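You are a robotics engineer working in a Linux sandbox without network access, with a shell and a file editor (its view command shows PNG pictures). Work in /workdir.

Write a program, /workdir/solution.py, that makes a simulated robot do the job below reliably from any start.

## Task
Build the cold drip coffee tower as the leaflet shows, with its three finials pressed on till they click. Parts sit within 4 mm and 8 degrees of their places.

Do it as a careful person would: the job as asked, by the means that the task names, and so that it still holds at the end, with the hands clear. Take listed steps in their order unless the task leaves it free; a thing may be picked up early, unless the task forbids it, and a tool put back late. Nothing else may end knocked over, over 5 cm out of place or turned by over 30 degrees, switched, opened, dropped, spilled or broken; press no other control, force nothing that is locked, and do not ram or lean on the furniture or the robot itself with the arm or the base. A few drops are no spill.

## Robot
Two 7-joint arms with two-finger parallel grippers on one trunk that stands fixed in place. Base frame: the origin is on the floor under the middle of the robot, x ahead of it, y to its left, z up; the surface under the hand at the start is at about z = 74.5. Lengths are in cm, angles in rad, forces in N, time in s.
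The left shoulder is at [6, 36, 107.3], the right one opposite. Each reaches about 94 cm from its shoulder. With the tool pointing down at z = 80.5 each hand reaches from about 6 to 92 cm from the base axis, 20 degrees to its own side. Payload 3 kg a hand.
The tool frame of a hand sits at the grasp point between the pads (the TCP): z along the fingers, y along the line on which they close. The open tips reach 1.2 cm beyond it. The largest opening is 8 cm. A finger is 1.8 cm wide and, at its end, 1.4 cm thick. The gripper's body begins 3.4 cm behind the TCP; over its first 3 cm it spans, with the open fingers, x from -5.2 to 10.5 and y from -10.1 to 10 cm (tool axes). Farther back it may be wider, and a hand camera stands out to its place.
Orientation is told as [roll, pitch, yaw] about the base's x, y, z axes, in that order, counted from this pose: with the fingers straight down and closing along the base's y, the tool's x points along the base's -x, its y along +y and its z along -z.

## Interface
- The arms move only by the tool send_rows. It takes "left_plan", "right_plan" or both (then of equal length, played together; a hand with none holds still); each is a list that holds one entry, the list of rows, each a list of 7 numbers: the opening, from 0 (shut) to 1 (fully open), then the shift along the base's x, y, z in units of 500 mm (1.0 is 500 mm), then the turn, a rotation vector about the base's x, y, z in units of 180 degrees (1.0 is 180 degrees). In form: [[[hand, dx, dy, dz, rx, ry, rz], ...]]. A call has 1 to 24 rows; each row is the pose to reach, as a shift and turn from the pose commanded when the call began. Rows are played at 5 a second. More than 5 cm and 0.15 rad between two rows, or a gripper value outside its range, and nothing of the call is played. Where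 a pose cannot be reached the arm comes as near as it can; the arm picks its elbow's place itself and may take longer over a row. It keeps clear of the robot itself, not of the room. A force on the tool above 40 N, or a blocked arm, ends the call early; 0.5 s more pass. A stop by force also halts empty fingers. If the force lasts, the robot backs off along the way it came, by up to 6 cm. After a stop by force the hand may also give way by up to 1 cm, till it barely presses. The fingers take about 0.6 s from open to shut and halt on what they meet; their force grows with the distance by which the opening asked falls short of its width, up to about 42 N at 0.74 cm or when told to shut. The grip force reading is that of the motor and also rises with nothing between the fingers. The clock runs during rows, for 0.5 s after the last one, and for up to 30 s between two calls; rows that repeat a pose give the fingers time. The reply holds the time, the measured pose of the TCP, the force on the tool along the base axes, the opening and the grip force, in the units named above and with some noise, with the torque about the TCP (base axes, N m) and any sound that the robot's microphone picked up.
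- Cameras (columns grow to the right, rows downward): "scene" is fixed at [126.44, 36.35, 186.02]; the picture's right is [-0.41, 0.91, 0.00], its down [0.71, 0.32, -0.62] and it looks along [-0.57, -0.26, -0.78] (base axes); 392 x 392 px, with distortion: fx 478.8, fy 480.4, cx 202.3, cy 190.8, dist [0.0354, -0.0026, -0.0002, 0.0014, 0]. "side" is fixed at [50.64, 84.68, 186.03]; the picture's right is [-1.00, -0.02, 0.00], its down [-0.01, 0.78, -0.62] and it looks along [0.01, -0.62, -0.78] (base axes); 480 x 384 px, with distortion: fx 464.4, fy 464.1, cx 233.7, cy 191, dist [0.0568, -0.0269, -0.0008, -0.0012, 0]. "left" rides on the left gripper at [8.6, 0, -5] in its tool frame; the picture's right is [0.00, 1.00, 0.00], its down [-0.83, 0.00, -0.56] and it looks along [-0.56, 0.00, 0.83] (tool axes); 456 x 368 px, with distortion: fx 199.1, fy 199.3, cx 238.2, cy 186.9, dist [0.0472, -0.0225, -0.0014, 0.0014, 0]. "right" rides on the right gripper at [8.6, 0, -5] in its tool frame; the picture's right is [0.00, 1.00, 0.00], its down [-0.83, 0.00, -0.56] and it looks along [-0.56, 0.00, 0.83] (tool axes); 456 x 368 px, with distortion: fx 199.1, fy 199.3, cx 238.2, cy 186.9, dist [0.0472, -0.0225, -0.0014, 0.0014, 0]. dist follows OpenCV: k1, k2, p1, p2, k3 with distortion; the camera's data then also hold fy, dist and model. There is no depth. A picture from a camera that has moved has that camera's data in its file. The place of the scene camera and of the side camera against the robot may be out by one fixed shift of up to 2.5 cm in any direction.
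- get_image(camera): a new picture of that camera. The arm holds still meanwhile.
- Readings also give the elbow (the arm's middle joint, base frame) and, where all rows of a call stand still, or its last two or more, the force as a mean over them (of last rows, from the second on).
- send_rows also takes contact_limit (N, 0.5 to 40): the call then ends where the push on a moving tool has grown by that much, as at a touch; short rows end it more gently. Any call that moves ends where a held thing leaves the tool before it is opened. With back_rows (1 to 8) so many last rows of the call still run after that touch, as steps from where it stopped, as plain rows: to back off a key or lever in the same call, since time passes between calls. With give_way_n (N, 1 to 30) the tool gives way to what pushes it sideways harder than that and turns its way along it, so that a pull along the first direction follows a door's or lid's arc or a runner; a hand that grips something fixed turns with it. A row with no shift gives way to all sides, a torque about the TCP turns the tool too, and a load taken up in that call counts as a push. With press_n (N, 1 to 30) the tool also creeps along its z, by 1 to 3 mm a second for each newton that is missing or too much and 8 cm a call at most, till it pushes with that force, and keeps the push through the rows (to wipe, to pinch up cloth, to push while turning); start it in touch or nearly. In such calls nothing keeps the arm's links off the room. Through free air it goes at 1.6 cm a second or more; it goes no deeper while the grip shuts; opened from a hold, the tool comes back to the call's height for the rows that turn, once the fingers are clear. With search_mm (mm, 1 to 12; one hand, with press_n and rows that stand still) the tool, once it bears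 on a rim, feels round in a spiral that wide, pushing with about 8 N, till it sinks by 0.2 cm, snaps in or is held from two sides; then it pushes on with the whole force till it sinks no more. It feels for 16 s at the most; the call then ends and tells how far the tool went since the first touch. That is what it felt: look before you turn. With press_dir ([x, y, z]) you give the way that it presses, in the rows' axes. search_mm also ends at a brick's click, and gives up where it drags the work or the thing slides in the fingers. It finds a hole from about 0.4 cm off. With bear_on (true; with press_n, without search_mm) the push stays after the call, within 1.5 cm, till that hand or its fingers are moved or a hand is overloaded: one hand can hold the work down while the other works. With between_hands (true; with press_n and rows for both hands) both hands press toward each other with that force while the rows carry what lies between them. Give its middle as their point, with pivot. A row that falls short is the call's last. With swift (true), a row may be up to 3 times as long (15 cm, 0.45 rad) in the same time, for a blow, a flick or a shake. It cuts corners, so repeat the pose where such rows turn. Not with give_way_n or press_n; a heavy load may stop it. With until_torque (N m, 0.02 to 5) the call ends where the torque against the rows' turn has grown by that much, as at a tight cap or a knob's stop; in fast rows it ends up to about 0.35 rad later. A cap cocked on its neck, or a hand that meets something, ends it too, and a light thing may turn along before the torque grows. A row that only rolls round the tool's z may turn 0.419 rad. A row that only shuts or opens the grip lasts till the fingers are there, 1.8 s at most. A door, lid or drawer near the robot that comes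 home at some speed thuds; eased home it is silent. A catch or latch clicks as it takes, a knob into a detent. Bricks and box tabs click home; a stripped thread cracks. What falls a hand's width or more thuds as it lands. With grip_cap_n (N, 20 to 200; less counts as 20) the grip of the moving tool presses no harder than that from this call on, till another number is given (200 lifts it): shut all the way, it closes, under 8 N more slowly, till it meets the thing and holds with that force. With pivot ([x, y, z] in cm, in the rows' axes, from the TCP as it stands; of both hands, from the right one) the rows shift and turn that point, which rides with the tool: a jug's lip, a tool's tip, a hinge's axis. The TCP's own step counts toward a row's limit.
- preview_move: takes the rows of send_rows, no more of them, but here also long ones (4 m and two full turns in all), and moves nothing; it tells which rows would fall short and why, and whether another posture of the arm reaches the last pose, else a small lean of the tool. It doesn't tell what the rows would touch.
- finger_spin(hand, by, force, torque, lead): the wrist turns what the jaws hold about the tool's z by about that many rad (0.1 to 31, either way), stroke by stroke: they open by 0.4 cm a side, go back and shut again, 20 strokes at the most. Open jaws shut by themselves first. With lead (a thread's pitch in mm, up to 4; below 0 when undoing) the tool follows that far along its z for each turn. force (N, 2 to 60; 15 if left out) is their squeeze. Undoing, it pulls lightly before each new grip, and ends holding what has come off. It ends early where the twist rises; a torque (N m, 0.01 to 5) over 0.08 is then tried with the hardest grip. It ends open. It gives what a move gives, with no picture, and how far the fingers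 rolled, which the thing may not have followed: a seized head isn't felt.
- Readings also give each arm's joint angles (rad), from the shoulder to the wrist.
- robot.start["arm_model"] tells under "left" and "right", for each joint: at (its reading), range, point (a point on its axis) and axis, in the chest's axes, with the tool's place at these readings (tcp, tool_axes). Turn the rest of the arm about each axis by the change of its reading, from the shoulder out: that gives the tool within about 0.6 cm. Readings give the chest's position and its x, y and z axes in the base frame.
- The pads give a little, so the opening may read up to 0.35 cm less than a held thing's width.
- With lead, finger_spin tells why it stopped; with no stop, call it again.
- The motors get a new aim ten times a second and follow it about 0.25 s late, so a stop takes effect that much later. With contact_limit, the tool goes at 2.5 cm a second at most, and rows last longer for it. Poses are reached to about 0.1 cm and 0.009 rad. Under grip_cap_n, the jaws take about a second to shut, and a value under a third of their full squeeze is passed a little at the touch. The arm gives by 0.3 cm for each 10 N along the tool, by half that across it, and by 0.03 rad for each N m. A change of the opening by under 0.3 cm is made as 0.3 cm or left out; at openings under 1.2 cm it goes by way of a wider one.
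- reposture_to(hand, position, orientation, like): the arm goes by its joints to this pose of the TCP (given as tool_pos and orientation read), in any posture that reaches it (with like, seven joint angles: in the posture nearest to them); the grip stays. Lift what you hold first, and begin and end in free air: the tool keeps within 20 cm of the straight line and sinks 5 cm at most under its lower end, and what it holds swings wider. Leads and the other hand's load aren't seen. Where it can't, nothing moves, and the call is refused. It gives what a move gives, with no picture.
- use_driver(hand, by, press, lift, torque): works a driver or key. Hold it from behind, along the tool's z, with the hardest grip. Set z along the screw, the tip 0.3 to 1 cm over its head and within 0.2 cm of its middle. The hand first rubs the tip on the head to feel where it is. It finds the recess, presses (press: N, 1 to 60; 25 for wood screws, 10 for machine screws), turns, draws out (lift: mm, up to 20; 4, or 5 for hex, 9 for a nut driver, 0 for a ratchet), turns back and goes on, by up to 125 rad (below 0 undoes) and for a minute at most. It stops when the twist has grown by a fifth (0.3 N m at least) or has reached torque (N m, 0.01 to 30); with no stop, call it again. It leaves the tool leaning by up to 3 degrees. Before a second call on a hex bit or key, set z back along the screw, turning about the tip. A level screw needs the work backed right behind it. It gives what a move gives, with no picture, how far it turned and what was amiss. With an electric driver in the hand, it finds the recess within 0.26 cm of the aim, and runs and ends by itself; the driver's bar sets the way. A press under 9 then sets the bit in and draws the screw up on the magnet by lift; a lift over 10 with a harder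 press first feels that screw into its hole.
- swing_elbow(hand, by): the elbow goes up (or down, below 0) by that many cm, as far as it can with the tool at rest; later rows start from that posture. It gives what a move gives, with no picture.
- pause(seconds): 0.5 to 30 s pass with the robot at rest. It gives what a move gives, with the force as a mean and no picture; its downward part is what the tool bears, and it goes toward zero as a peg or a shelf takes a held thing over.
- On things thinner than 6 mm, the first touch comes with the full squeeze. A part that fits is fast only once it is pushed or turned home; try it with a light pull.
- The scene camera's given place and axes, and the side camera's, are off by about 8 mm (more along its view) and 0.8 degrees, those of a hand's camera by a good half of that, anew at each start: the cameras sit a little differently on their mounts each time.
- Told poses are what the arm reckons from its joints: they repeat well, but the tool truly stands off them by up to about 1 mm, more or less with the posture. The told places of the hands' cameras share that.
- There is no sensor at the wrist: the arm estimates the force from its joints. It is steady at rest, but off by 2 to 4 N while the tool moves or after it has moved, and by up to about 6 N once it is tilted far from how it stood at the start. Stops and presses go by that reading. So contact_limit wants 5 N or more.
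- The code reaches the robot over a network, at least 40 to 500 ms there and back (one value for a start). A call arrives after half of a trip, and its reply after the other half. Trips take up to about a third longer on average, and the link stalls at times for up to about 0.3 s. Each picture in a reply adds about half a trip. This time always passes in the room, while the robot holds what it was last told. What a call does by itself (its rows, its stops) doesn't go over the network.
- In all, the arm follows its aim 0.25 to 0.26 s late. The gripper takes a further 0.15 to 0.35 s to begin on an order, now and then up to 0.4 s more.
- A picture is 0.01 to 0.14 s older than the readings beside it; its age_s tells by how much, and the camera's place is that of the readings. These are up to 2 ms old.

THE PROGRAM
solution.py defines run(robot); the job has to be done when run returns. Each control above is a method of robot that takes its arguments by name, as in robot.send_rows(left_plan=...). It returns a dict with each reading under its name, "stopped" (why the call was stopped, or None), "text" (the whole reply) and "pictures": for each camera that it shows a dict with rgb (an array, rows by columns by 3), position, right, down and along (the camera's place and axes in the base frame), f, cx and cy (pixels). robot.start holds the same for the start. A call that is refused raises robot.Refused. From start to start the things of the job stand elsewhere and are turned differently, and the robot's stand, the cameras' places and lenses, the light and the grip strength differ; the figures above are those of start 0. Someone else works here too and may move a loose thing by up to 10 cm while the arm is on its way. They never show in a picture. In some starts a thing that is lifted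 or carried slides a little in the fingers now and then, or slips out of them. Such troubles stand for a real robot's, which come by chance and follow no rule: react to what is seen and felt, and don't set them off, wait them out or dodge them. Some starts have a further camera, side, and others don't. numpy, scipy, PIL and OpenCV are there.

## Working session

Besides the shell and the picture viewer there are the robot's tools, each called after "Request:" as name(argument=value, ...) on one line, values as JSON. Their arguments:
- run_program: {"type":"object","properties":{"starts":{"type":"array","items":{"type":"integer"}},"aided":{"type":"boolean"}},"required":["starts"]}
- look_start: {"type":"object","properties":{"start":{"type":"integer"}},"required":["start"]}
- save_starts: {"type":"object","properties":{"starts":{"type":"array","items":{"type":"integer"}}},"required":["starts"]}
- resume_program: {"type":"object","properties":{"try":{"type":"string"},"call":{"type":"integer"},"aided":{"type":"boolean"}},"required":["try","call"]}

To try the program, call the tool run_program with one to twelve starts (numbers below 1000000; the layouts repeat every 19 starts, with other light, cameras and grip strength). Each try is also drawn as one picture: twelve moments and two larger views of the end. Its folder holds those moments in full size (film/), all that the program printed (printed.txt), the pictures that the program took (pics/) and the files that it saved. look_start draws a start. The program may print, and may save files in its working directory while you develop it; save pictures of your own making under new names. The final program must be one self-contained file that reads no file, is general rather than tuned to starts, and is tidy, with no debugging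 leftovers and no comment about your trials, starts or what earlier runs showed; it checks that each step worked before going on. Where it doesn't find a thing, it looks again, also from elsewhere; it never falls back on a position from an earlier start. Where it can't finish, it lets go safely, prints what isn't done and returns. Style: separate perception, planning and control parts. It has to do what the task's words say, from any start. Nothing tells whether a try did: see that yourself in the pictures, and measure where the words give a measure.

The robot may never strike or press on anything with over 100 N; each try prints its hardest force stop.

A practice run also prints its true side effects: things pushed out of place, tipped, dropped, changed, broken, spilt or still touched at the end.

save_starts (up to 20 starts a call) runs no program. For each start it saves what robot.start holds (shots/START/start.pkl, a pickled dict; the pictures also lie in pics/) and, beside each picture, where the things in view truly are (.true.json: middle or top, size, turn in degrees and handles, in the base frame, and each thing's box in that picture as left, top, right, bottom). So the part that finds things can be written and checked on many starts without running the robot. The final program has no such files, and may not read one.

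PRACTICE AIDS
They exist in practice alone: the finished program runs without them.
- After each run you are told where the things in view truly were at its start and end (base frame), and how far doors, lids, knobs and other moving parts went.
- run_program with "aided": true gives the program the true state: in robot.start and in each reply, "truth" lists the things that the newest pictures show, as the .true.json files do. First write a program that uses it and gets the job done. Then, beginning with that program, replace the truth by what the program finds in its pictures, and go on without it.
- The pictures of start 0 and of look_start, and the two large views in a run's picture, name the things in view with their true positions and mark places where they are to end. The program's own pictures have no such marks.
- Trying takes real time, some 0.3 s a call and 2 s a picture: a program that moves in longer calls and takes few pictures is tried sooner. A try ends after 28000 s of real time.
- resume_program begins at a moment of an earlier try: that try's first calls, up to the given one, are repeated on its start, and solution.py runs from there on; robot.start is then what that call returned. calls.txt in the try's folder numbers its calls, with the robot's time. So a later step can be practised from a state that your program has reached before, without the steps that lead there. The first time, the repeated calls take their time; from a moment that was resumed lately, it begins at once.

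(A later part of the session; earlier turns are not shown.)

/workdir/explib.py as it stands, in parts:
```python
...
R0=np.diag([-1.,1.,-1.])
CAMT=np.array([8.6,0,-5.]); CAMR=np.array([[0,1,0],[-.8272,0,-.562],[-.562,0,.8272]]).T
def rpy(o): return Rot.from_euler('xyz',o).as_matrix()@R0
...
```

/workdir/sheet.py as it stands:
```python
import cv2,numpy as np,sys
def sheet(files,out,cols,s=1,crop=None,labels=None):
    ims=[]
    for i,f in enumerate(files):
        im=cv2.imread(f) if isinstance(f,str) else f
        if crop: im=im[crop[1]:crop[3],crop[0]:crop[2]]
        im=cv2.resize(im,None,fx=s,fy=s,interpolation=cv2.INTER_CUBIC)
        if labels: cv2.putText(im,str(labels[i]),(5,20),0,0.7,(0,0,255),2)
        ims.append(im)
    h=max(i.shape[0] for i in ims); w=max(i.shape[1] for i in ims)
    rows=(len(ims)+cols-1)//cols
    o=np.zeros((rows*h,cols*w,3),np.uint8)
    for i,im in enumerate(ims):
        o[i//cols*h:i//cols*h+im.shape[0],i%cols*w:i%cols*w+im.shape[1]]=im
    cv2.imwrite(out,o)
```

View /workdir/v/a.png

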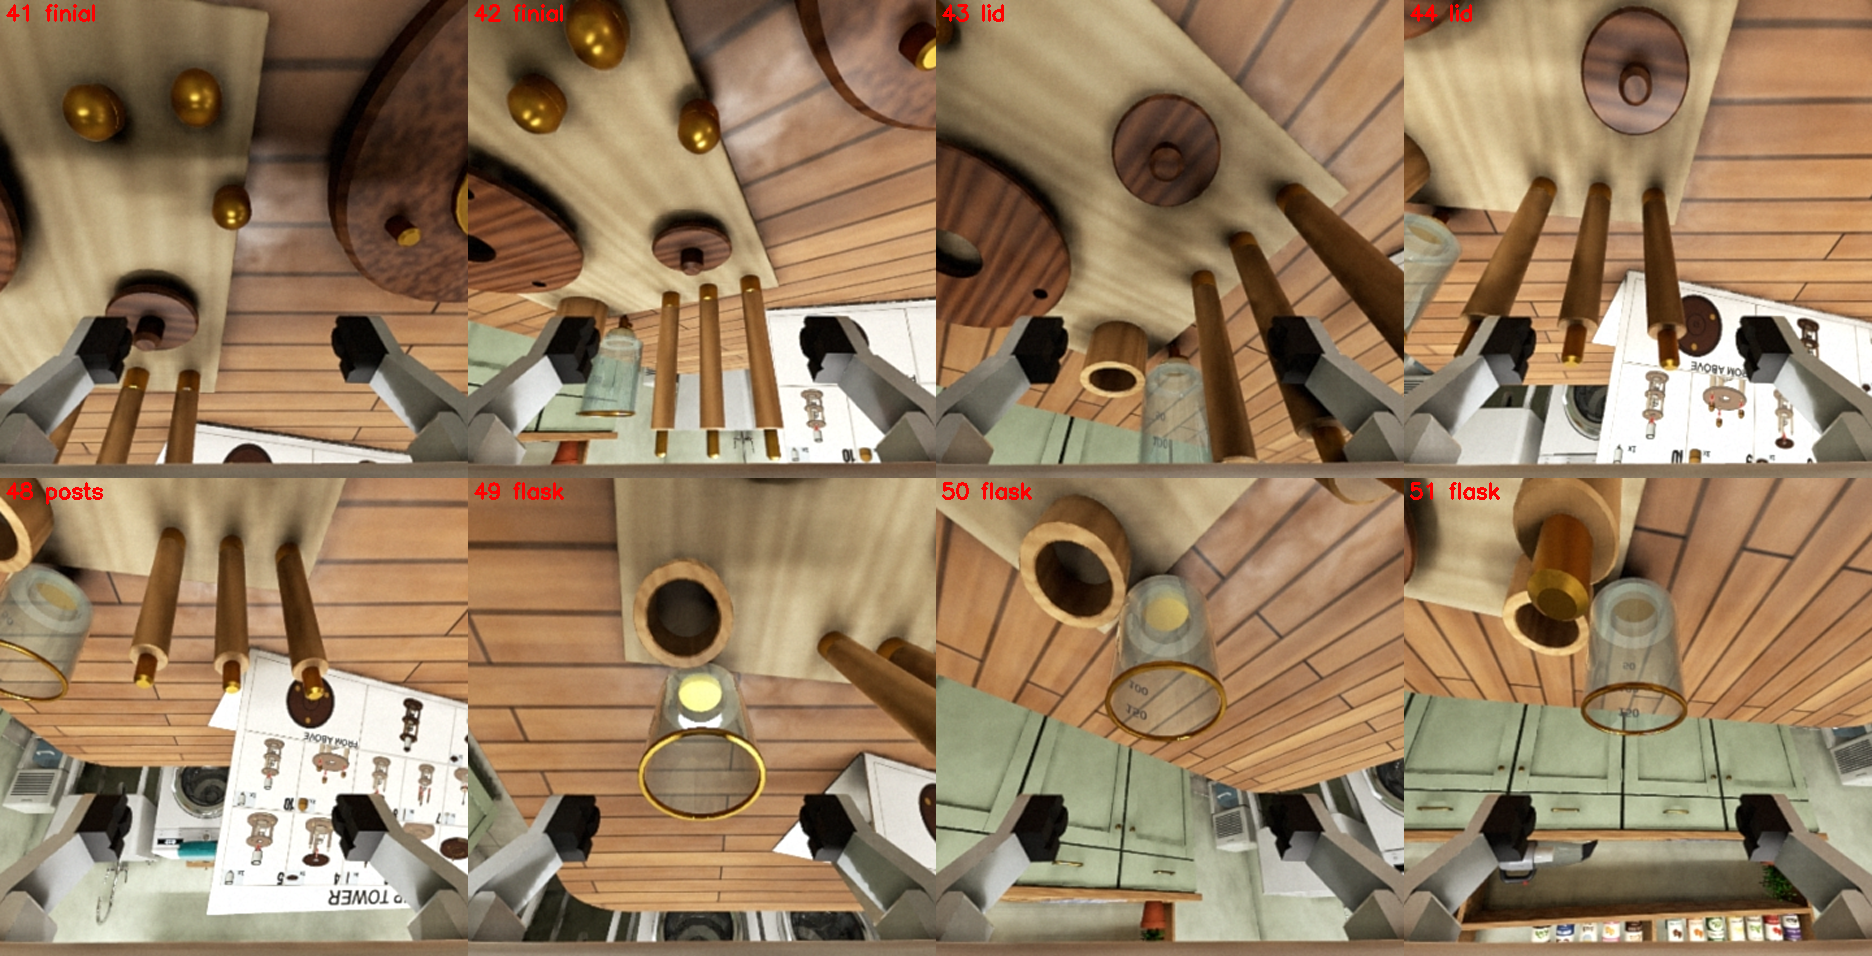

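```bash
cd /workdir; cat > t1.py <<'E'
import pickle,numpy as np
from explib import *
np.set_printoptions(precision=3,suppress=True,linewidth=150)
for run in ['005_start0','005_start13']:
  L=pickle.load(open(f'runs/{run}/log.pkl','rb'))
  for side in ['left','right']:
    o=[];c=[]
    for l in L:
        if l['side']!=side: continue
        p=np.array(l['read'][side+'_tool_pos']);R=rpy(l['read'][side+'_orientation'])
        Rc=np.array([l['pic'][k] for k in('right','down','along')]).T
        o.append([*R.T@(l['pic']['position']-p),*Rot.from_matrix(CAMR.T@R.T@Rc).as_rotvec()*1000])
        p,R=l['cmd']
        c.append([*R.T@(l['pic']['position']-p),*Rot.from_matrix(CAMR.T@R.T@Rc).as_rotvec()*1000])
    o=np.array(o);c=np.array(c)
    print(run,side,'read',o.mean(0),o.std(0));print('      cmd',np.median(c,0),np.median(abs(c-np.median(c,0)),0)*1.5)
    print({k:v for k,v in l['pic'].items() if k in('f','fy','cx','cy','dist')}) 
print(c)
print(L[0]['read'])
E
python3 t1.py
```

```text
005_start0 left read [ 8.711 -0.078 -5.061 -0.535  0.589  1.342] [0.046 0.044 0.027 0.78  0.872 0.585]
      cmd [ 8.708 -0.06  -5.055 -0.222  0.254  2.774] [0.045 0.045 0.036 1.166 1.521 1.766]
{'f': 199.1, 'cx': 238.2, 'cy': 186.9, 'fy': 199.3, 'dist': array([ 0.047, -0.022, -0.001,  0.001,  0.   ])}
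005_start0 right read [ 8.599  0.004 -5.011 -0.373  0.587  1.478] [0.019 0.025 0.017 0.906 0.663 0.628]
      cmd [ 8.587  0.013 -5.028 -0.    -0.233  1.493] [0.032 0.04  0.012 1.157 1.657 1.753]
{'f': 199.1, 'cx': 238.2, 'cy': 186.9, 'fy': 199.3, 'dist': array([ 0.047, -0.022, -0.001,  0.001,  0.   ])}
005_start13 left read [ 8.543 -0.104 -5.099 -0.202 -0.171  0.346] [0.059 0.06  0.033 0.768 0.552 0.521]
      cmd [ 8.531 -0.1   -5.105  0.616 -0.131  0.065] [0.02  0.045 0.016 1.361 0.732 0.719]
{'f': 199.1, 'cx': 238.2, 'cy': 186.9, 'fy': 199.3, 'dist': array([ 0.047, -0.022, -0.001,  0.001,  0.   ])}
005_start13 right read [ 8.615  0.036 -4.996 -0.148 -0.283  0.172] [0.029 0.02  0.016 0.823 0.545 0.742]
      cmd [ 8.618  0.    -5.002  1.895  0.079 -0.58 ] [0.044 0.045 0.025 2.024 3.212 0.943]
{'f': 199.1, 'cx': 238.2, 'cy': 186.9, 'fy': 199.3, 'dist': array([ 0.047, -0.022, -0.001,  0.001,  0.   ])}
[[ 8.633  0.05  -4.988  0.721 -0.33   0.048]
 [ 8.561  0.034 -5.068  0.355 -1.118  0.345]
 [ 8.589  0.05  -5.04  -1.423 -2.197  0.001]
 [ 8.585  0.014 -4.994  0.214 -0.202 -0.04 ]
 [ 8.557  0.    -5.005  1.353  0.083  1.324]
 [ 8.574  0.018 -5.002  3.841 -0.537  0.346]
 [ 8.575 -0.017 -4.968  0.8   -2.757 -2.674]
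 [ 8.645  0.021 -4.996  1.293 -0.764 -0.069]
 [ 8.618  0.01  -5.036  3.598  5.003  1.38 ]
 [ 8.617 -0.04  -4.975  3.328  2.528 -0.58 ]
 [ 8.627 -0.05  -4.985  3.245  2.5   -0.539]
 [ 8.627 -0.05  -4.985  3.245  2.487 -0.608]
 [ 8.627 -0.05  -4.985  3.245  2.487 -0.608]
 [ 8.627 -0.05  -4.985  3.245  2.487 -0.608]
 [ 8.651 -0.03  -5.003  3.467  2.45  -0.489]
 [ 8.659 -0.    -5.003  4.442  0.791  0.188]
 [ 8.591 -0.035 -5.034  1.895  4.405 -2.908]
 [ 8.629  0.02  -5.006  0.68  -0.006 -0.874]
 [ 8.568 -0.03  -5.005  2.357 -0.62  -2.987]
 [ 8.58   0.02  -5.009  0.562 -1.83  -4.125]
 [ 8.566  0.1   -5.018  2.884 -3.478 -1.17 ]
 [ 8.669 -0.01  -5.023  2.585 -2.063  0.554]
 [ 8.616  0.    -4.978  1.082  0.191 -1.645]
 [ 8.637  0.065 -4.983 -0.234  0.079 -0.997]
 [ 8.681 -0.018 -4.952 -0.475  4.277 -1.39 ]]
{'stopped': None, 'time_s': 6.0, 'left_tool_pos': [55.83, 8.81, 91.18], 'left_orientation': [-0.002, 0.0, 0.002], 'left_force': [0.4, -0.5, 0.6], 'left_ft_torque': [-0.21, -0.15, 0.12], 'left_finger_gap': 8.01, 'left_gripper_force': 0.0, 'left_joint angles': [0.337, 0.279, 0.164, 2.15, -0.066, 0.716, 0.546], 'left_elbow': [21.21, 29.3, 135.4], 'right_tool_pos': [45.03, -39.98, 108.04], 'right_orientation': [0.0, 0.0, 0.0], 'right_force': [-0.5, 2.1, 0.5], 'right_ft_torque': [-0.32, -0.09, 0.2], 'right_finger_gap': 8.01, 'right_gripper_force': 0.0, 'right_joint angles': [-0.002, -0.487, -0.091, 2.534, -0.049, 1.093, -0.061], 'right_elbow': [-1.49, -36.7, 139.08], "left joints allow a turn about the tool's z of": [4.712, -1.571], 'chest position': [-0.0, -0.02, 107.29], 'chest axes': [[1.0, 0.0, 0.0001], [0.0, 1.0, 0.0], [-0.0001, 0.0, 1.0]]}
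```

```bash
cd /workdir; cat > geo.py <<'E'
import numpy as np,cv2,pickle
from scipy.spatial.transform import Rotation as Rot
class View:
    def __init__(s,pic,mount=np.zeros(6)):
        s.rgb=pic['rgb']; s.p0=np.array(pic['position'],float)
        R=np.array([pic['right'],pic['down'],pic['along']],float).T
        u,_,vt=np.linalg.svd(R); s.R0=u@vt
        s.f=np.array([pic['f'],pic.get('fy',pic['f'])]); s.c=np.array([pic['cx'],pic['cy']]); s.D=np.array(pic['dist'],float)
        s.K=np.array([[s.f[0],0,s.c[0]],[0,s.f[1],s.c[1]],[0,0,1]])
        s.set(mount)
    def set(s,m):
        s.p=s.p0+s.R0@m[:3]; s.R=s.R0@Rot.from_rotvec(m[3:6]).as_matrix()
    def proj(s,P):
        q=(P-s.p)@s.R; z=np.maximum(q[...,2],1e-3); x=q[...,0]/z;y=q[...,1]/z
        r2=np.minimum(x*x+y*y,2.6);k1,k2,p1,p2,k3=s.D
        k=1+r2*(k1+r2*(k2+r2*k3))
        return np.stack([x*k+2*p1*x*y+p2*(r2+2*x*x),y*k+p1*(r2+2*y*y)+2*p2*x*y],-1)*s.f+s.c
    def norm(s,uv):
        n=cv2.undistortPointsIter(np.array(uv,float).reshape(-1,1,2),s.K,s.D,None,None,(3,20,1e-6)).reshape(-1,2)
        return np.c_[n,np.ones(len(n))]
    def ray(s,uv):
        r=s.norm(uv)@s.R.T
        return r/np.linalg.norm(r,axis=1)[:,None]
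    def onz(s,uv,z):
        r=s.ray(uv); return s.p+r*((z-s.p[2])/r[:,2])[:,None]
def load(run): return pickle.load(open(f'runs/{run}/log.pkl','rb'))
E
cat > ba.py <<'E'
from geo import *
from scipy.optimize import least_squares
import time,sys
np.set_printoptions(precision=3,suppress=True,linewidth=150)
RES=0.1
def ortho(v,c,half,z):
    g=np.arange(-half,half,RES)
    X,Y=np.meshgrid(c[0]+g,c[1]+g); P=np.stack([X,Y,np.full_like(X,z)],-1)
    uv=v.proj(P).astype('f')
    g=np.log(v.rgb.astype('f').mean(2)+12)
    im=cv2.remap(g,uv[...,0],uv[...,1],cv2.INTER_CUBIC)
    d=P-v.p; dist=np.linalg.norm(d,axis=-1)
    ok=(uv[...,0]>3)&(uv[...,0]<452)&(uv[...,1]>3)&(uv[...,1]<236)&(-d[...,2]/dist>0.5)&((d@v.R[:,2])>0)
    im=cv2.GaussianBlur(im,(0,0),1.0)-cv2.GaussianBlur(im,(0,0),7)
    return im,ok
def tracks(views,c,z,half=24,search=16,w=10):
    O=[ortho(v,c,half,z) for v in views]
    oks=[cv2.erode(o[1].astype('u1'),np.ones((2*w+1,2*w+1))) for o in O]
    T=[]
    N=len(O[0][0])
    for i,(im,ok) in enumerate(O):
        m=oks[i].copy();b=w+search+1;m[:b]=0;m[-b:]=0;m[:,:b]=0;m[:,-b:]=0
        pts=cv2.goodFeaturesToTrack(im,120,0.01,12,mask=m,blockSize=9)
        if pts is None: continue
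        for x,y in pts.reshape(-1,2).astype(int):
            t=im[y-w:y+w+1,x-w:x+w+1]; tr=[(i,x,y)]
            for j,(im2,_) in enumerate(O):
                if j==i or not oks[j][y,x]: continue
                r=cv2.matchTemplate(im2[y-w-search:y+w+search+1,x-w-search:x+w+search+1],t,cv2.TM_CCOEFF_NORMED)
                _,mx,_,(a,b)=cv2.minMaxLoc(r)
                if mx<0.8 or min(a,b)<1 or max(a,b)>2*search-1 or not oks[j][y+b-search,x+a-search]: continue
                q=r[b-1:b+2,a-1:a+2].astype(float)
                g=np.array([q[1,2]-q[1,0],q[2,1]-q[0,1]])/2
                hxy=(q[2,2]-q[2,0]-q[0,2]+q[0,0])/4
                Hh=-np.array([[q[1,2]+q[1,0]-2*q[1,1],hxy],[hxy,q[2,1]+q[0,1]-2*q[1,1]]])
                if np.linalg.eigvalsh(Hh)[0]<0.012: continue
                d=np.linalg.solve(Hh,g)
                if abs(d).max()>1: continue
                tr.append((j,x+a-search+d[0],y+b-search+d[1]))
            if len(tr)>=3: T.append(tr)
    obs=np.array([(k,*o) for k,tr in enumerate(T) for o in tr])
    tid=obs[:,0].astype(int);vid=obs[:,1].astype(int)
    P=np.c_[c[0]-half+obs[:,2]*RES,c[1]-half+obs[:,3]*RES,np.full(len(obs),z)]
    rays=np.array([(P[k]-views[v].p)@views[v].R for k,v in enumerate(vid)]); rays/=np.linalg.norm(rays,axis=1)[:,None]
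    return tid,vid,rays
def solve(views,tid,vid,rays,m,free=False):
    p0=np.array([v.p0 for v in views]);R0=np.array([v.R0 for v in views]);n=tid.max()+1
    w=np.ones(len(tid))
    def pts(m):
        p=p0+R0@m[:3];R=R0@Rot.from_rotvec(m[3:6]).as_matrix()
        if len(m)>6:
            e=m[6:].reshape(-1,6);p=p+e[:,:3];R=Rot.from_rotvec(e[:,3:]).as_matrix()@R
        d=np.einsum('nij,nj->ni',R[vid],rays);o=p[vid]
        M=(np.eye(3)-d[:,:,None]*d[:,None,:])
        A=np.zeros((n,3,3));b=np.zeros((n,3));np.add.at(A,tid,M*w[:,None,None]);np.add.at(b,tid,np.einsum('nij,nj->ni',M,o)*w[:,None])
        X=np.linalg.solve(A+1e-9*np.eye(3),b[...,None])[...,0]
        e=X[tid]-o
        return X,np.einsum('nij,nj->ni',M,e)/np.linalg.norm(e,axis=1)[:,None]*199
    def res(m):
        r=(pts(m)[1]*np.sqrt(w)[:,None]).ravel()
        if len(m)>6: r=np.r_[r,(m[6:].reshape(-1,6)/[.05,.05,.05,.001,.001,.001]).ravel()*0.5]
        return r
    if free: m=np.r_[m,np.zeros(6*len(views))]
    for sc in (4,2,1,.6,.4,.4,.4):
        m=least_squares(res,m,x_scale='jac',max_nfev=4).x
        X,e=pts(m);e=np.linalg.norm(e,axis=1);w=1/(1+(e/sc)**2)**2+1e-6
    good=np.bincount(tid,w>0.3)>=4
    return m,X[good],e
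def calib(L,side,sel=None,verbose=True):
    ls=[l for l in L if l['side']==side and l['tag']=='cal']
    if sel: ls=[ls[i] for i in sel]
    views=[View(l['pic']) for l in ls]
    c=np.mean([v.onz([v.c],75)[0] for v in views],0)
    m=np.zeros(6)
    for it in range(2):
        t=time.time()
        for v in views:v.set(m)
        tid,vid,rays=tracks(views,c,75.2,search=20 if it==0 else 14)
        m,X,e=solve(views,tid,vid,rays,m)
        z=X[:,2]
        if verbose and it: print(side,len(tid),m[:3],np.degrees(m[3:]),'med',np.median(e).round(3),'inl',(e<.6).mean().round(2),'table',np.median(z[abs(z-74.5)<.4]).round(3),'base',np.median(z[abs(z-76.7)<.4]).round(3),'%.1fs'%(time.time()-t))
    return m,views,(tid,vid,rays),X
if __name__=='__main__':
  for run in ['005_start0','005_start13']:
    L=load(run)
    for side in('left','right'):
        m,views,tr,X=calib(L,side)
        m2,X2,e=solve(views,*tr,m,True);print('  free',m2[:3],np.degrees(m2[3:6]),np.median(e),'view dev',m2[6:].reshape(-1,6).std(0)*[10,10,10,1e3,1e3,1e3])
        calib(L,side,[0,2,4,6,8]);calib(L,side,[1,3,5,7,9])
        T=X[abs(X[:,2]-74.5)<.25];print('  plane',np.linalg.lstsq(np.c_[T[:,:2]-T[:,:2].mean(0),np.ones(len(T))],T[:,2],rcond=None)[0],len(T))
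E
python3 ba.py
```

```text
left 2923 [0.67  0.611 0.322] [ 0.028  0.207 -0.002] med 0.256 inl 0.71 table 74.574 base 76.759 0.8s
  free [0.687 0.66  0.354] [ 0.14   0.17  -0.142] 0.20468662971567406 view dev [0.111 0.099 0.216 0.201 0.251 0.4  ]
left 441 [0.72  0.632 0.225] [0.051 0.12  0.036] med 0.136 inl 0.82 table nan base 76.752 0.3s
left 737 [0.704 0.62  0.237] [ 0.063  0.143 -0.499] med 0.202 inl 0.73 table nan base 76.699 0.3s
  plane [-0.004  0.002 74.573] 19
right 3361 [-0.108  0.437 -0.241] [0.143 0.593 0.179] med 0.238 inl 0.74 table 74.436 base 76.688 1.0s
  free [-0.063  0.472 -0.191] [0.224 0.492 0.15 ] 0.189847796674718 view dev [0.128 0.117 0.196 0.246 0.265 0.319]
right 597 [-0.02   0.41  -0.277] [0.076 0.448 0.188] med 0.127 inl 0.84 table nan base 76.682 0.3s
right 768 [-0.073  0.47  -0.278] [0.158 0.425 0.643] med 0.191 inl 0.76 table nan base 76.718 0.3s
  plane [-0.002  0.    74.443] 24
left 3967 [-0.101 -0.129 -1.077] [-0.585 -0.167 -0.329] med 0.197 inl 0.77 table 74.505 base 76.708 1.2s
  free [-0.05  -0.057 -1.064] [-0.394 -0.292 -0.112] 0.17899981243795507 view dev [0.112 0.146 0.185 0.217 0.199 0.397]
left 710 [-0.046 -0.093 -1.033] [-0.54  -0.288 -0.235] med 0.124 inl 0.85 table 74.55 base 76.731 0.3s
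left 925 [-0.119 -0.128 -1.08 ] [-0.59  -0.11  -0.397] med 0.148 inl 0.8 table nan base 76.711 0.3s
  plane [-0.001 -0.003 74.517] 39
right 3248 [ 0.152 -0.124  0.409] [ 0.128 -0.17   0.365] med 0.205 inl 0.75 table 74.39 base 76.606 0.8s
  free [ 0.167 -0.025  0.398] [ 0.332 -0.216  0.608] 0.17025310368027474 view dev [0.21  0.135 0.237 0.184 0.291 0.382]
right 583 [0.134 0.006 0.58 ] [ 0.406 -0.106  0.285] med 0.138 inl 0.81 table 74.447 base 76.634 0.3s
right 659 [ 0.127 -0.059  0.397] [ 0.212 -0.142  0.554] med 0.137 inl 0.78 table nan base 76.664 0.3s
  plane [-0.001  0.01  74.386] 20
numpy/_core/fromnumeric.py:3860: RuntimeWarning: Mean of empty slice.
  return _methods._mean(a, axis=axis, dtype=dtype,
numpy/_core/_methods.py:144: RuntimeWarning: invalid value encountered in scalar divide
  ret = ret.dtype.type(ret / rcount)
```

```bash
cd /workdir; cat > ph.py <<'E'
from geo import *
import time,ba
np.set_printoptions(precision=3,suppress=True,linewidth=150)
def refine(views,m,z,c,half=28,res=0.12,sched=(3,2,1.5,1,1,1,1),fix=None,dbg=False):
    g=np.arange(-half,half,res);X,Y=np.meshgrid(c[0]+g,c[1]+g)
    logs=[np.log(v.rgb.astype('f').mean(2)+12) for v in views]
    m=np.array(m,float)
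    for sg in sched:
        P=np.stack([X,Y,np.full_like(X,z)],-1).astype('f')
        O=[];W=[]
        for v,lg in zip(views,logs):
            v.set(m); uv=v.proj(P).astype('f'); d=P-v.p.astype('f'); dist=np.linalg.norm(d,axis=-1)
            im=cv2.remap(lg,uv[...,0],uv[...,1],cv2.INTER_CUBIC,borderMode=cv2.BORDER_REPLICATE)
            O.append(cv2.GaussianBlur(im,(0,0),sg)-cv2.GaussianBlur(im,(0,0),sg*3))
            W.append(((uv[...,0]>5)&(uv[...,0]<450)&(uv[...,1]>5)&(uv[...,1]<232)&(-d[...,2]/dist>0.55)&(d@v.R[:,2]>0)).astype('f'))
        G=[np.stack(np.gradient(o)[::-1],-1)/res for o in O]
        H=np.zeros((7,7));b=np.zeros(7);tot=0
        k=int(12*sg)|1
        box=lambda a:cv2.blur(a,(k,k))
        E=[box(o*o) for o in O]
        acc=np.zeros_like(O[0])
        for i in range(len(views)):
            for j in range(i):
                cc=box(O[i]*O[j])/np.sqrt(E[i]*E[j]+1e-7)
                w=W[i]*W[j]*np.clip((cc-0.6)/0.3,0,1)
                gi=G[i]/np.sqrt(E[i]+1e-4)[...,None];gj=G[j]/np.sqrt(E[j]+1e-4)[...,None];gg=(gi+gj)/2
                w*=cc>0.6
                s=(w>0)&((gg**2).sum(-1)>(0.5/sg/res)**2*0.5)
                if s.sum()<50: continue
                Pp=P[s];gg=gg[s];r=(O[i]/np.sqrt(E[i]+1e-4)-O[j]/np.sqrt(E[j]+1e-4))[s];w=w[s]/(1+(r/0.7)**2)
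                acc[s]+=w
                def jac(v):
                    d=Pp-v.p
                    g3=np.c_[gg,-(gg*d[:,:2]).sum(1)/d[:,2]]
                    return np.c_[-g3@v.R0,-np.cross(d,g3)@v.R,g3[:,2]]
                J=jac(views[i])-jac(views[j])
                H+=(J*w[:,None]).T@J;b+=(J*w[:,None]).T@r;tot+=w.sum()
        d=-np.linalg.solve(H+np.diag([10,10,10,1e4,1e4,1e4,10]),b)
        m+=d[:6];z+=d[6]
        if dbg: print(sg,m[:3],np.degrees(m[3:]),z,tot)
    if dbg: cv2.imwrite('v/a.png',np.hstack([np.clip(acc*20,0,255),np.clip(128+600*sum(o*w for o,w in zip(O,W))/(sum(W)+1e-3),0,255)]))
    return m,z
if __name__=='__main__':
  out={}
  for run in ['005_start0','005_start13']:
    L=load(run)
    for side in('left','right'):
        m,views,tr,X=ba.calib(L,side)
        c=np.mean([v.onz([v.c],75)[0] for v in views],0)
        for sel in [range(10),[0,2,4,6,8],[1,3,5,7,9]]:
            t=time.time()
            m2,z=refine([views[i] for i in sel],m,74.5,c,dbg=(run=='005_start0' and side=='left' and len(sel)==10))
            print('   ph',m2[:3],np.degrees(m2[3:]),round(z,3),'%.1f'%(time.time()-t))
            if len(sel)==10: out[run,side]=m2
  pickle.dump(out,open('mounts.pkl','wb'))
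E
python3 ph.py 2>&1 | grep -v -i warn
```

```text
left 2923 [0.67  0.611 0.322] [ 0.028  0.207 -0.002] med 0.256 inl 0.71 table 74.574 base 76.759 0.8s
3 [0.684 0.577 0.351] [-0.028  0.164 -0.051] 74.60336911062466 298187.75
2 [0.682 0.598 0.35 ] [ 0.009  0.161 -0.04 ] 74.57790971445554 254605.02
1.5 [0.682 0.62  0.334] [ 0.04   0.158 -0.02 ] 74.55436156018521 214375.98
1 [0.681 0.636 0.32 ] [ 0.065  0.159 -0.01 ] 74.53904061224496 152346.1
1 [0.682 0.642 0.312] [ 0.076  0.157 -0.003] 74.53260417548854 152936.72
1 [0.683 0.646 0.308] [0.081 0.155 0.002] 74.5297939260079 152912.28
1 [0.683 0.647 0.306] [0.084 0.153 0.005] 74.5284955123779 152786.17
   ph [0.683 0.647 0.306] [0.084 0.153 0.005] 74.528 4.6
   ph [0.695 0.649 0.306] [ 0.054  0.186 -0.112] 74.557 1.4
   ph [0.675 0.477 0.424] [0.236 0.103 0.427] 74.374 1.4
right 3361 [-0.108  0.437 -0.241] [0.143 0.593 0.179] med 0.238 inl 0.74 table 74.436 base 76.688 1.0s
   ph [-0.054  0.43  -0.261] [0.108 0.475 0.156] 74.475 4.5
   ph [-0.021  0.438 -0.179] [0.113 0.475 0.068] 74.512 1.4
   ph [-0.104  0.412 -0.209] [0.271 0.519 0.255] 74.454 1.3
left 3967 [-0.101 -0.129 -1.077] [-0.585 -0.167 -0.329] med 0.197 inl 0.77 table 74.505 base 76.708 1.2s
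   ph [-0.034 -0.073 -1.062] [-0.502 -0.326 -0.208] 74.539 4.9
   ph [ 0.001 -0.018 -0.987] [-0.441 -0.395 -0.121] 74.588 1.7
   ph [-0.044 -0.115 -1.049] [-0.384 -0.318 -0.189] 74.5 1.7
right 3248 [ 0.152 -0.124  0.409] [ 0.128 -0.17   0.365] med 0.205 inl 0.75 table 74.39 base 76.606 0.9s
   ph [ 0.178 -0.144  0.374] [ 0.116 -0.225  0.313] 74.392 5.4
   ph [ 0.169 -0.072  0.467] [ 0.21  -0.168  0.143] 74.454 1.7
   ph [ 0.233 -0.148  0.337] [ 0.197 -0.359  0.443] 74.392 1.7
```

View /workdir/v/a.png

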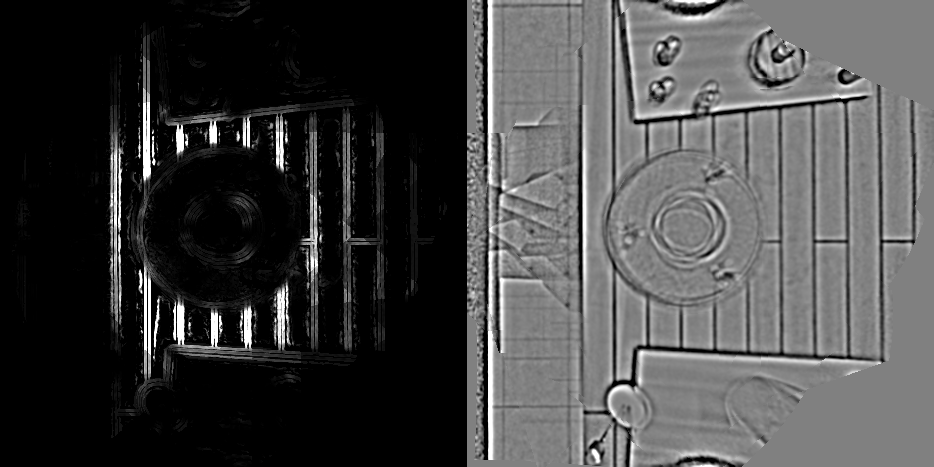

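```bash
cd /workdir; cat > t2.py <<'E'
from geo import *
from sheet import sheet
ims=[]
for run in ['005_start0','005_start13']:
    L=load(run)
    for side in('left','right'):
        ls=[l for l in L if l['side']==side and l['tag']=='cal']
        med=np.median([l['pic']['rgb'] for l in ls],0)
        ims.append((255*(med/255)**0.6).astype('u1')[215:325,80:400,::-1].copy())
L=load('005_start0')
for i in (37,38,39): ims.append((255*(L[i]['pic']['rgb']/255)**0.6).astype('u1')[215:325,80:400,::-1].copy()); print(L[i]['read']['right_finger_gap'])
sheet(ims,'v/a.png',2,2.5)
E
python3 t2.py
```

```text
3.99
2.01
0.0
```

View /workdir/v/a.png

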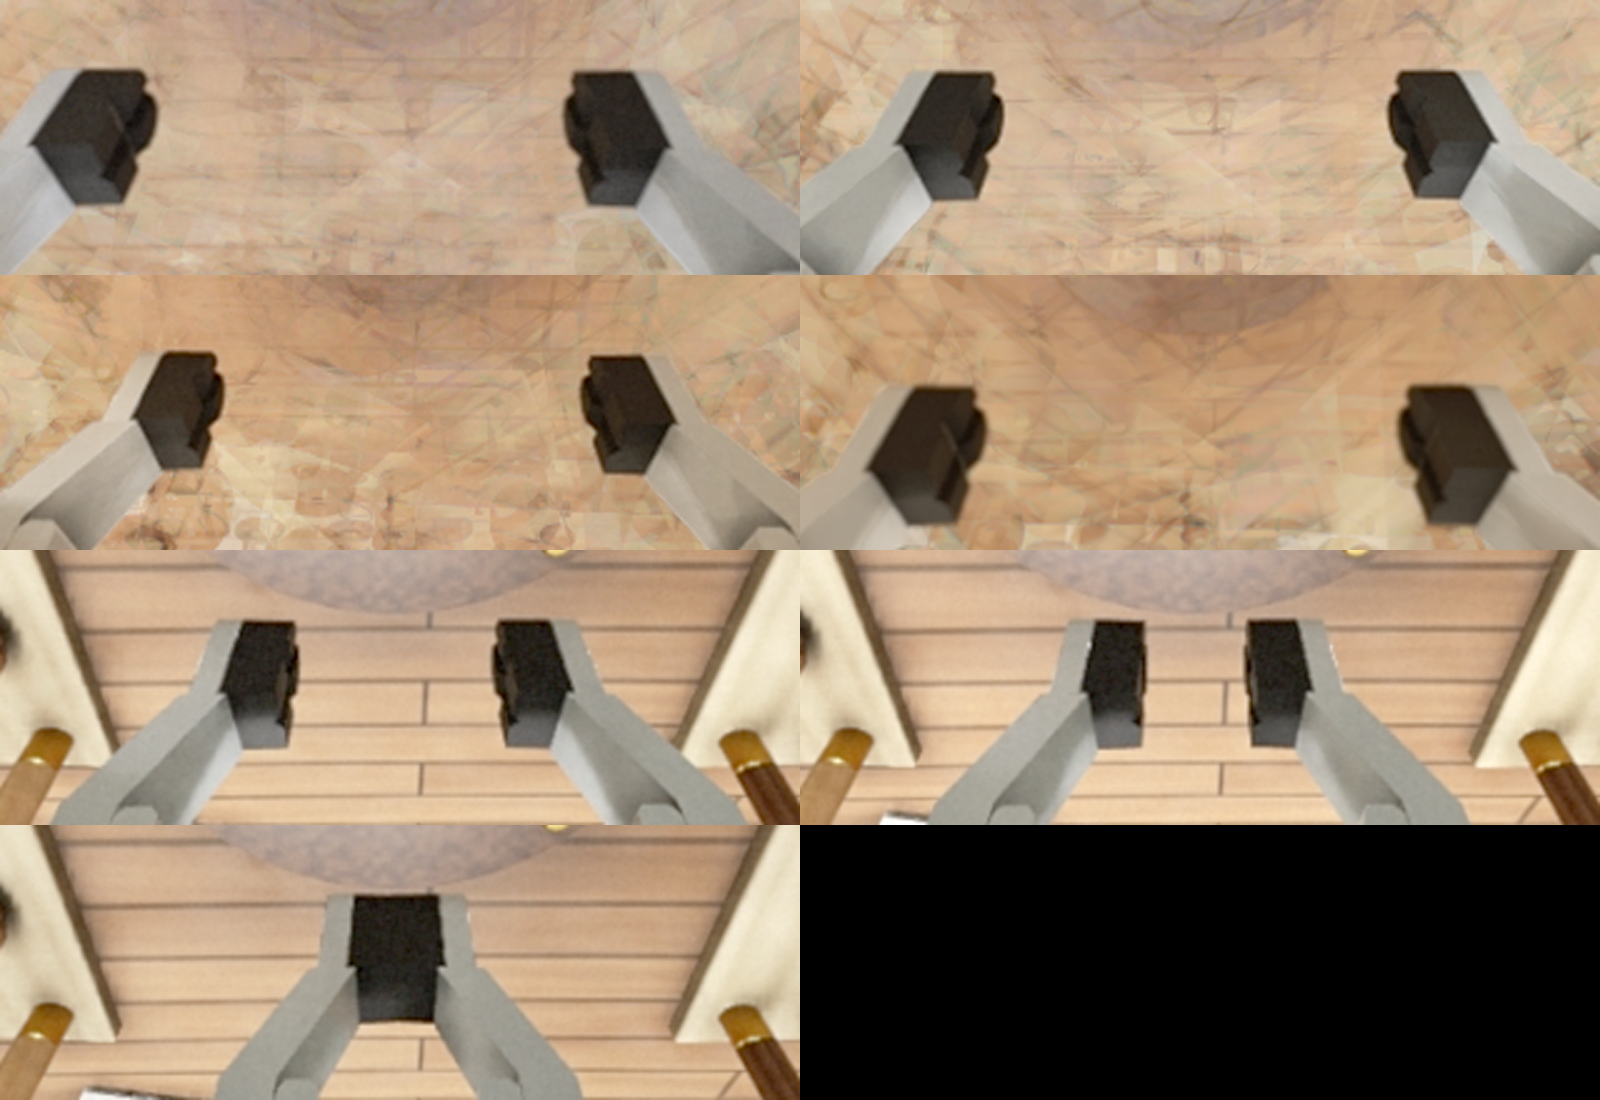

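```bash
cd /workdir; cat > t2.py <<'E'
from geo import *
from explib import rpy,CAMT,CAMR
np.set_printoptions(precision=3,suppress=True,linewidth=150)
M=pickle.load(open('mounts.pkl','rb'))
def pads(ims):
    g=np.median(ims,0).max(2)[215:330]
    out=[]
    for x0,x1 in((60,200),(270,410)):
        a=g[:,x0:x1]; lo=np.percentile(a,3);hi=np.median(a)
        w=np.clip(((lo+hi)/2-a)/(0.3*(hi-lo))+0.5,0,1)
        n,lab,st,_=cv2.connectedComponentsWithStats((w>0.5).astype('u1'))
        k=1+np.argmax(st[1:,4]); w*=cv2.dilate((lab==k).astype('u1'),np.ones((3,3)))
        Y,X=np.mgrid[215:330,x0:x1]; out.append([(w*X).sum()/w.sum(),(w*Y).sum()/w.sum()])
    return np.array(out)
if __name__=='__main__':
 for run in ['005_start0','005_start13']:
    L=load(run)
    for side in('left','right'):
        ls=[l for l in L if l['side']==side and l['tag']=='cal']
        uv=pads([l['pic']['rgb'] for l in ls])
        res=[];res2=[]
        for l in ls:
            v=View(l['pic'],M[run,side]); r=v.ray(uv)
            p=np.array(l['read'][side+'_tool_pos']);R=rpy(l['read'][side+'_orientation'])
            R2=v.R0@CAMR.T;p2=v.p0-R2@CAMT
            for (p,R,o) in((p,R,res),(p2,R2,res2)):
                c=R.T@(v.p-p);d=r@R
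                t=(np.array([-4.4,4.4])-c[1])/d[:,1]
                d1=d/d[:,:1]*(0.2-c[0])
                o.append([*(c+d1).mean(0)[1:],(c+d1)[1,1]-(c+d1)[0,1],(c+d1)[1,2]-(c+d1)[0,2]])
        print(run,side,uv.ravel(),'vs reading: y,z,sep,dz',np.mean(res,0),'vs told cam',np.mean(res2,0))
E
python3 t2.py
```

```text
005_start0 left [118.793 268.506 325.114 269.237] vs reading: y,z,sep,dz [-0.065  0.046  8.871 -0.065] vs told cam [ 0.01   0.04   8.761 -0.05 ]
005_start0 right [140.881 268.075 334.701 267.426] vs reading: y,z,sep,dz [-0.002  0.071  8.81  -0.031] vs told cam [-0.002  0.085  8.815 -0.017]
005_start13 left [152.    268.036 329.737 269.694] vs reading: y,z,sep,dz [-0.055 -0.04   8.803 -0.022] vs told cam [ 0.03   0.086  8.834 -0.019]
005_start13 right [131.657 286.134 340.703 286.035] vs reading: y,z,sep,dz [ 0.03   0.159  8.891 -0.021] vs told cam [ 0.012  0.151  8.882 -0.018]
```

```bash
cd /workdir; cat > prof.py <<'E'
from geo import *
from sheet import sheet
M=pickle.load(open('mounts.pkl','rb'))
def plane_img(v,o,ex,ey,xr,yr,s=50,grid=True):
    X,Y=np.meshgrid(np.arange(xr[0],xr[1],1/s),np.arange(yr[1],yr[0],-1/s))
    uv=v.proj(np.array(o)+X[...,None]*ex+Y[...,None]*ey).astype('f')
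    im=cv2.remap((255*(v.rgb[...,::-1]/255)**0.75).astype('u1'),uv[...,0],uv[...,1],cv2.INTER_CUBIC)
    if grid:
      o2=im.copy()
      for x in range(int(np.ceil(xr[0])),int(xr[1])+1):
        cv2.line(o2,(int((x-xr[0])*s),0),(int((x-xr[0])*s),9999),(255,255,0),1);cv2.putText(im,str(x),(int((x-xr[0])*s)+2,12),0,.4,(255,0,0),1)
      for y in range(int(np.ceil(yr[0])),int(yr[1])+1):
        cv2.line(o2,(0,int((yr[1]-y)*s)),(9999,int((yr[1]-y)*s)),(255,255,0),1);cv2.putText(im,str(y),(2,int((yr[1]-y)*s)-2),0,.4,(255,0,0),1)
      im=cv2.addWeighted(im,.7,o2,.3,0)
    return im
def profile(v,o,a,r,h,s=50):
    o=np.array(o,float);a=np.array(a,float);e=np.cross(a,v.p-o);e/=np.linalg.norm(e)
    return plane_img(v,o,e,a,(-r,r),h,s)
def V(run,i,_c={}):
    if run not in _c:_c[run]=load(run)
    l=_c[run][i];return View(l['pic'],M[run,l['side']])
if __name__=='__main__':
    r='005_start0';Z=[0,0,1]
    ims=[profile(V(r,18),(51.9,23.2,75.5),Z,3.6,(-1,9),50),
     profile(V(r,21),(63.2,25.9,75.5),Z,1.6,(-1,13.2),50),
     profile(V(r,42),(62.5,-18.7,75.5),Z,1.6,(-1,14.4),50),
     profile(V(r,42),(65.1,-33,74.5),Z,3.6,(-1,13),50),
     profile(V(r,42),(54.3,-15.8,75.5),Z,3.6,(-1,5),50)]
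    a=np.array([np.cos(np.radians(14)),np.sin(np.radians(14)),0])
    ims.append(profile(V(r,26),np.array([74.6,38.3,77.3])-4.4*a,a,3.6,(-1,10),50))
    Hh=max(i.shape[0] for i in ims)
    cv2.imwrite('v/a.png',np.hstack([np.pad(i,((0,Hh-i.shape[0]),(0,4),(0,0))) for i in ims]))
E
python3 prof.py
```

```text
(no output)
```

View /workdir/v/a.png

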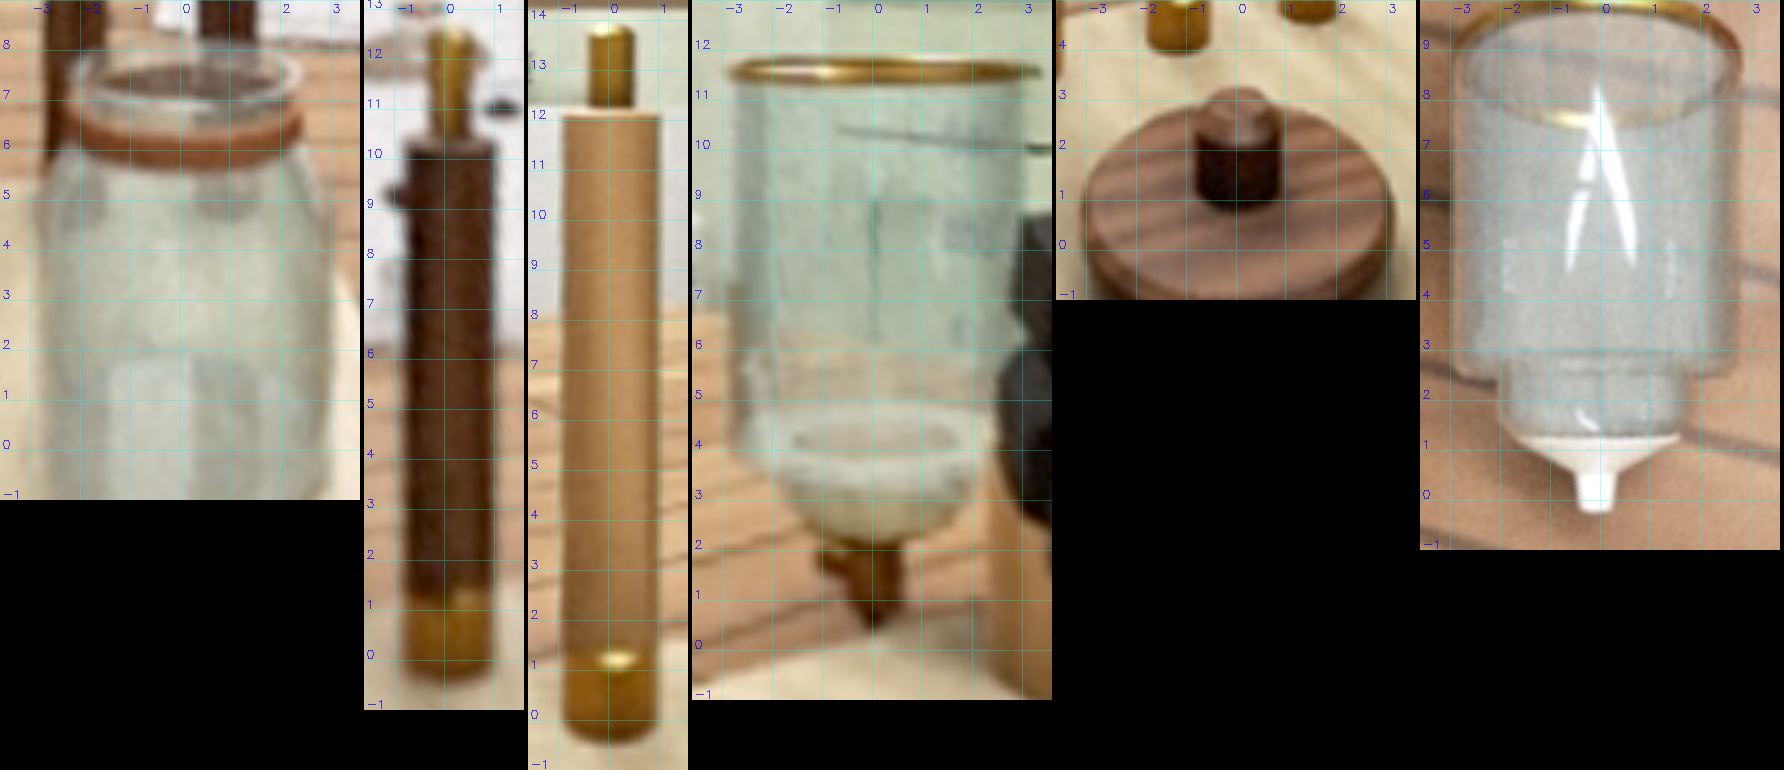

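```bash
cd /workdir; cat > t3.py <<'E'
from prof import *
r='005_start0';X=np.array([1.,0,0]);Y=np.array([0,1.,0])
ims=[plane_img(V(r,9),(44.1,3.4,76.7),X,Y,(-9.5,9.5),(-9.5,9.5),36),
plane_img(V(r,20),(46,36.5,77.5),X,Y,(-8.5,8.5),(-8.5,8.5),36),
profile(V(r,42),(46,-10.5,75.5),[0,0,1],1.6,(-1,3.5),70),
profile(V('005_start13',17),(56.2,27.1,75.5),[0,0,1],3,(-3,9),45)]
Hh=max(i.shape[0] for i in ims)
cv2.imwrite('v/a.png',np.hstack([np.pad(i,((0,Hh-i.shape[0]),(0,4),(0,0))) for i in ims]))
# fit circles by radial edge search
from scipy.optimize import least_squares
from scipy.ndimage import map_coordinates,gaussian_filter
def fitc(vs,c,r,z,freez=True,w=0.25,sign=0):
    x=np.array([*c,r,z],float);th=np.linspace(0,2*np.pi,90,endpoint=False);u=np.c_[np.cos(th),np.sin(th),0*th]
    for it in range(4):
        obs=[]
        for v in vs:
            s=np.linspace(-w,w,21)
            P=np.array([x[0],x[1],x[3]])+u[:,None]*(x[2]+s)[None,:,None];uv=v.proj(P)
            g=np.stack([map_coordinates(gaussian_filter(np.sqrt(v.rgb[...,k].astype('f')),.6),[uv[...,1],uv[...,0]],order=3,cval=np.nan,prefilter=False) for k in range(3)],-1)
            d=np.gradient(g,axis=1);m=np.linalg.norm(d,axis=2)*((d.sum(2)*sign)>=0)
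            for k in range(90):
                if np.isnan(m[k]).any() or uv[k,10,1]>240:continue
                j=m[k].argmax()
                if 0<j<20: obs.append((v,v.ray(uv[k,j])[0],m[k,j]))
        O=np.array([o[0].p for o in obs]);D=np.array([o[1] for o in obs])
        def f(y):
            zz=y[3] if freez else z
            P=O+D*((zz-O[:,2])/D[:,2])[:,None];return np.r_[np.linalg.norm(P[:,:2]-y[:2],axis=1)-y[2],1e-3*(y[3]-z)]
        x=least_squares(f,x,loss='cauchy',f_scale=.03).x
    return x.round(3)
for run,ids,c,yaw in(('005_start0',(19,20,21),(46,36.5),-86),('005_start0',(45,46),(44.8,-28.6),-96),('005_start13',(19,20,21),(58,41.3),-81)):
    vs=[V(run,i) for i in ids]
    print('deck',fitc(vs,c,7.7,77.5,False),'hole',fitc(vs,c,2,77.5,False))
    for k in range(3):
        a=np.radians(yaw+90+120*k);h=fitc(vs,np.array(c)+6*np.array([np.cos(a),np.sin(a)]),.55,77.5,False,.4,1);print('  ',h,np.hypot(*(h[:2]-c)).round(2),np.degrees(np.arctan2(h[1]-c[1],h[0]-c[0])).round(1))
for run,c,yaw in(('005_start0',(44.1,3.4),85),('005_start13',(60.7,8.8),-103)):
    vs=[V(run,i) for i in range(10)]
    print('base',fitc(vs,c,8.8,76.4),'ring',fitc(vs,c,3.7,76.9,sign=-1),fitc(vs,c,3.2,76.9,sign=1))
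    for k in range(3):
        a=np.radians(yaw+90+120*k);h=fitc(vs,np.array(c)+6*np.array([np.cos(a),np.sin(a)]),.4,78.15,True,.3,-1);print('  ',h,np.hypot(*(h[:2]-c)).round(2),np.degrees(np.arctan2(h[1]-c[1],h[0]-c[0])).round(1))
E
python3 t3.py
```

```text
deck [45.824 36.541  7.596 77.5  ] hole [45.876 36.538  1.973 77.5  ]
   [52.072 36.895  0.455 77.5  ] 6.08 3.7
   [42.481 41.718  0.51  77.5  ] 6.29 124.0
   [43.146 30.973  0.482 77.5  ] 6.22 -117.3
deck [ 44.747 -28.512   7.616  77.5  ] hole [ 44.797 -28.525   1.987  77.5  ]
   [ 50.952 -29.218   0.499  77.5  ] 6.18 -5.7
   [ 42.326 -22.834   0.512  77.5  ] 6.27 113.2
   [ 41.143 -33.517   0.516  77.5  ] 6.13 -126.6
deck [58.002 41.158  7.635 77.5  ] hole [58.056 41.2    2.002 77.5  ]
   [64.19  42.193  0.49  77.5  ] 6.25 8.2
   [54.116 46.012  0.535 77.5  ] 6.11 129.5
   [55.867 35.353  0.502 77.5  ] 6.32 -109.7
base [44.028  3.432  8.793 76.338] ring [44.022  3.418  3.666 77.241] [44.023  3.414  3.225 77.147]
   [37.854  3.978  0.377 78.106] 6.27 174.7
   [46.608 -2.208  0.374 78.192] 6.14 -65.9
   [47.562  8.466  0.382 78.25 ] 6.14 55.7
base [60.748  8.597  8.791 76.357] ring [60.757  8.601  3.662 77.235] [60.749  8.595  3.237 77.168]
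   [66.788  7.208  0.377 78.208] 6.29 -14.7
   [58.968 14.534  0.452 78.054] 5.99 106.8
   [56.529  4.071  0.367 78.149] 6.31 -131.4
```

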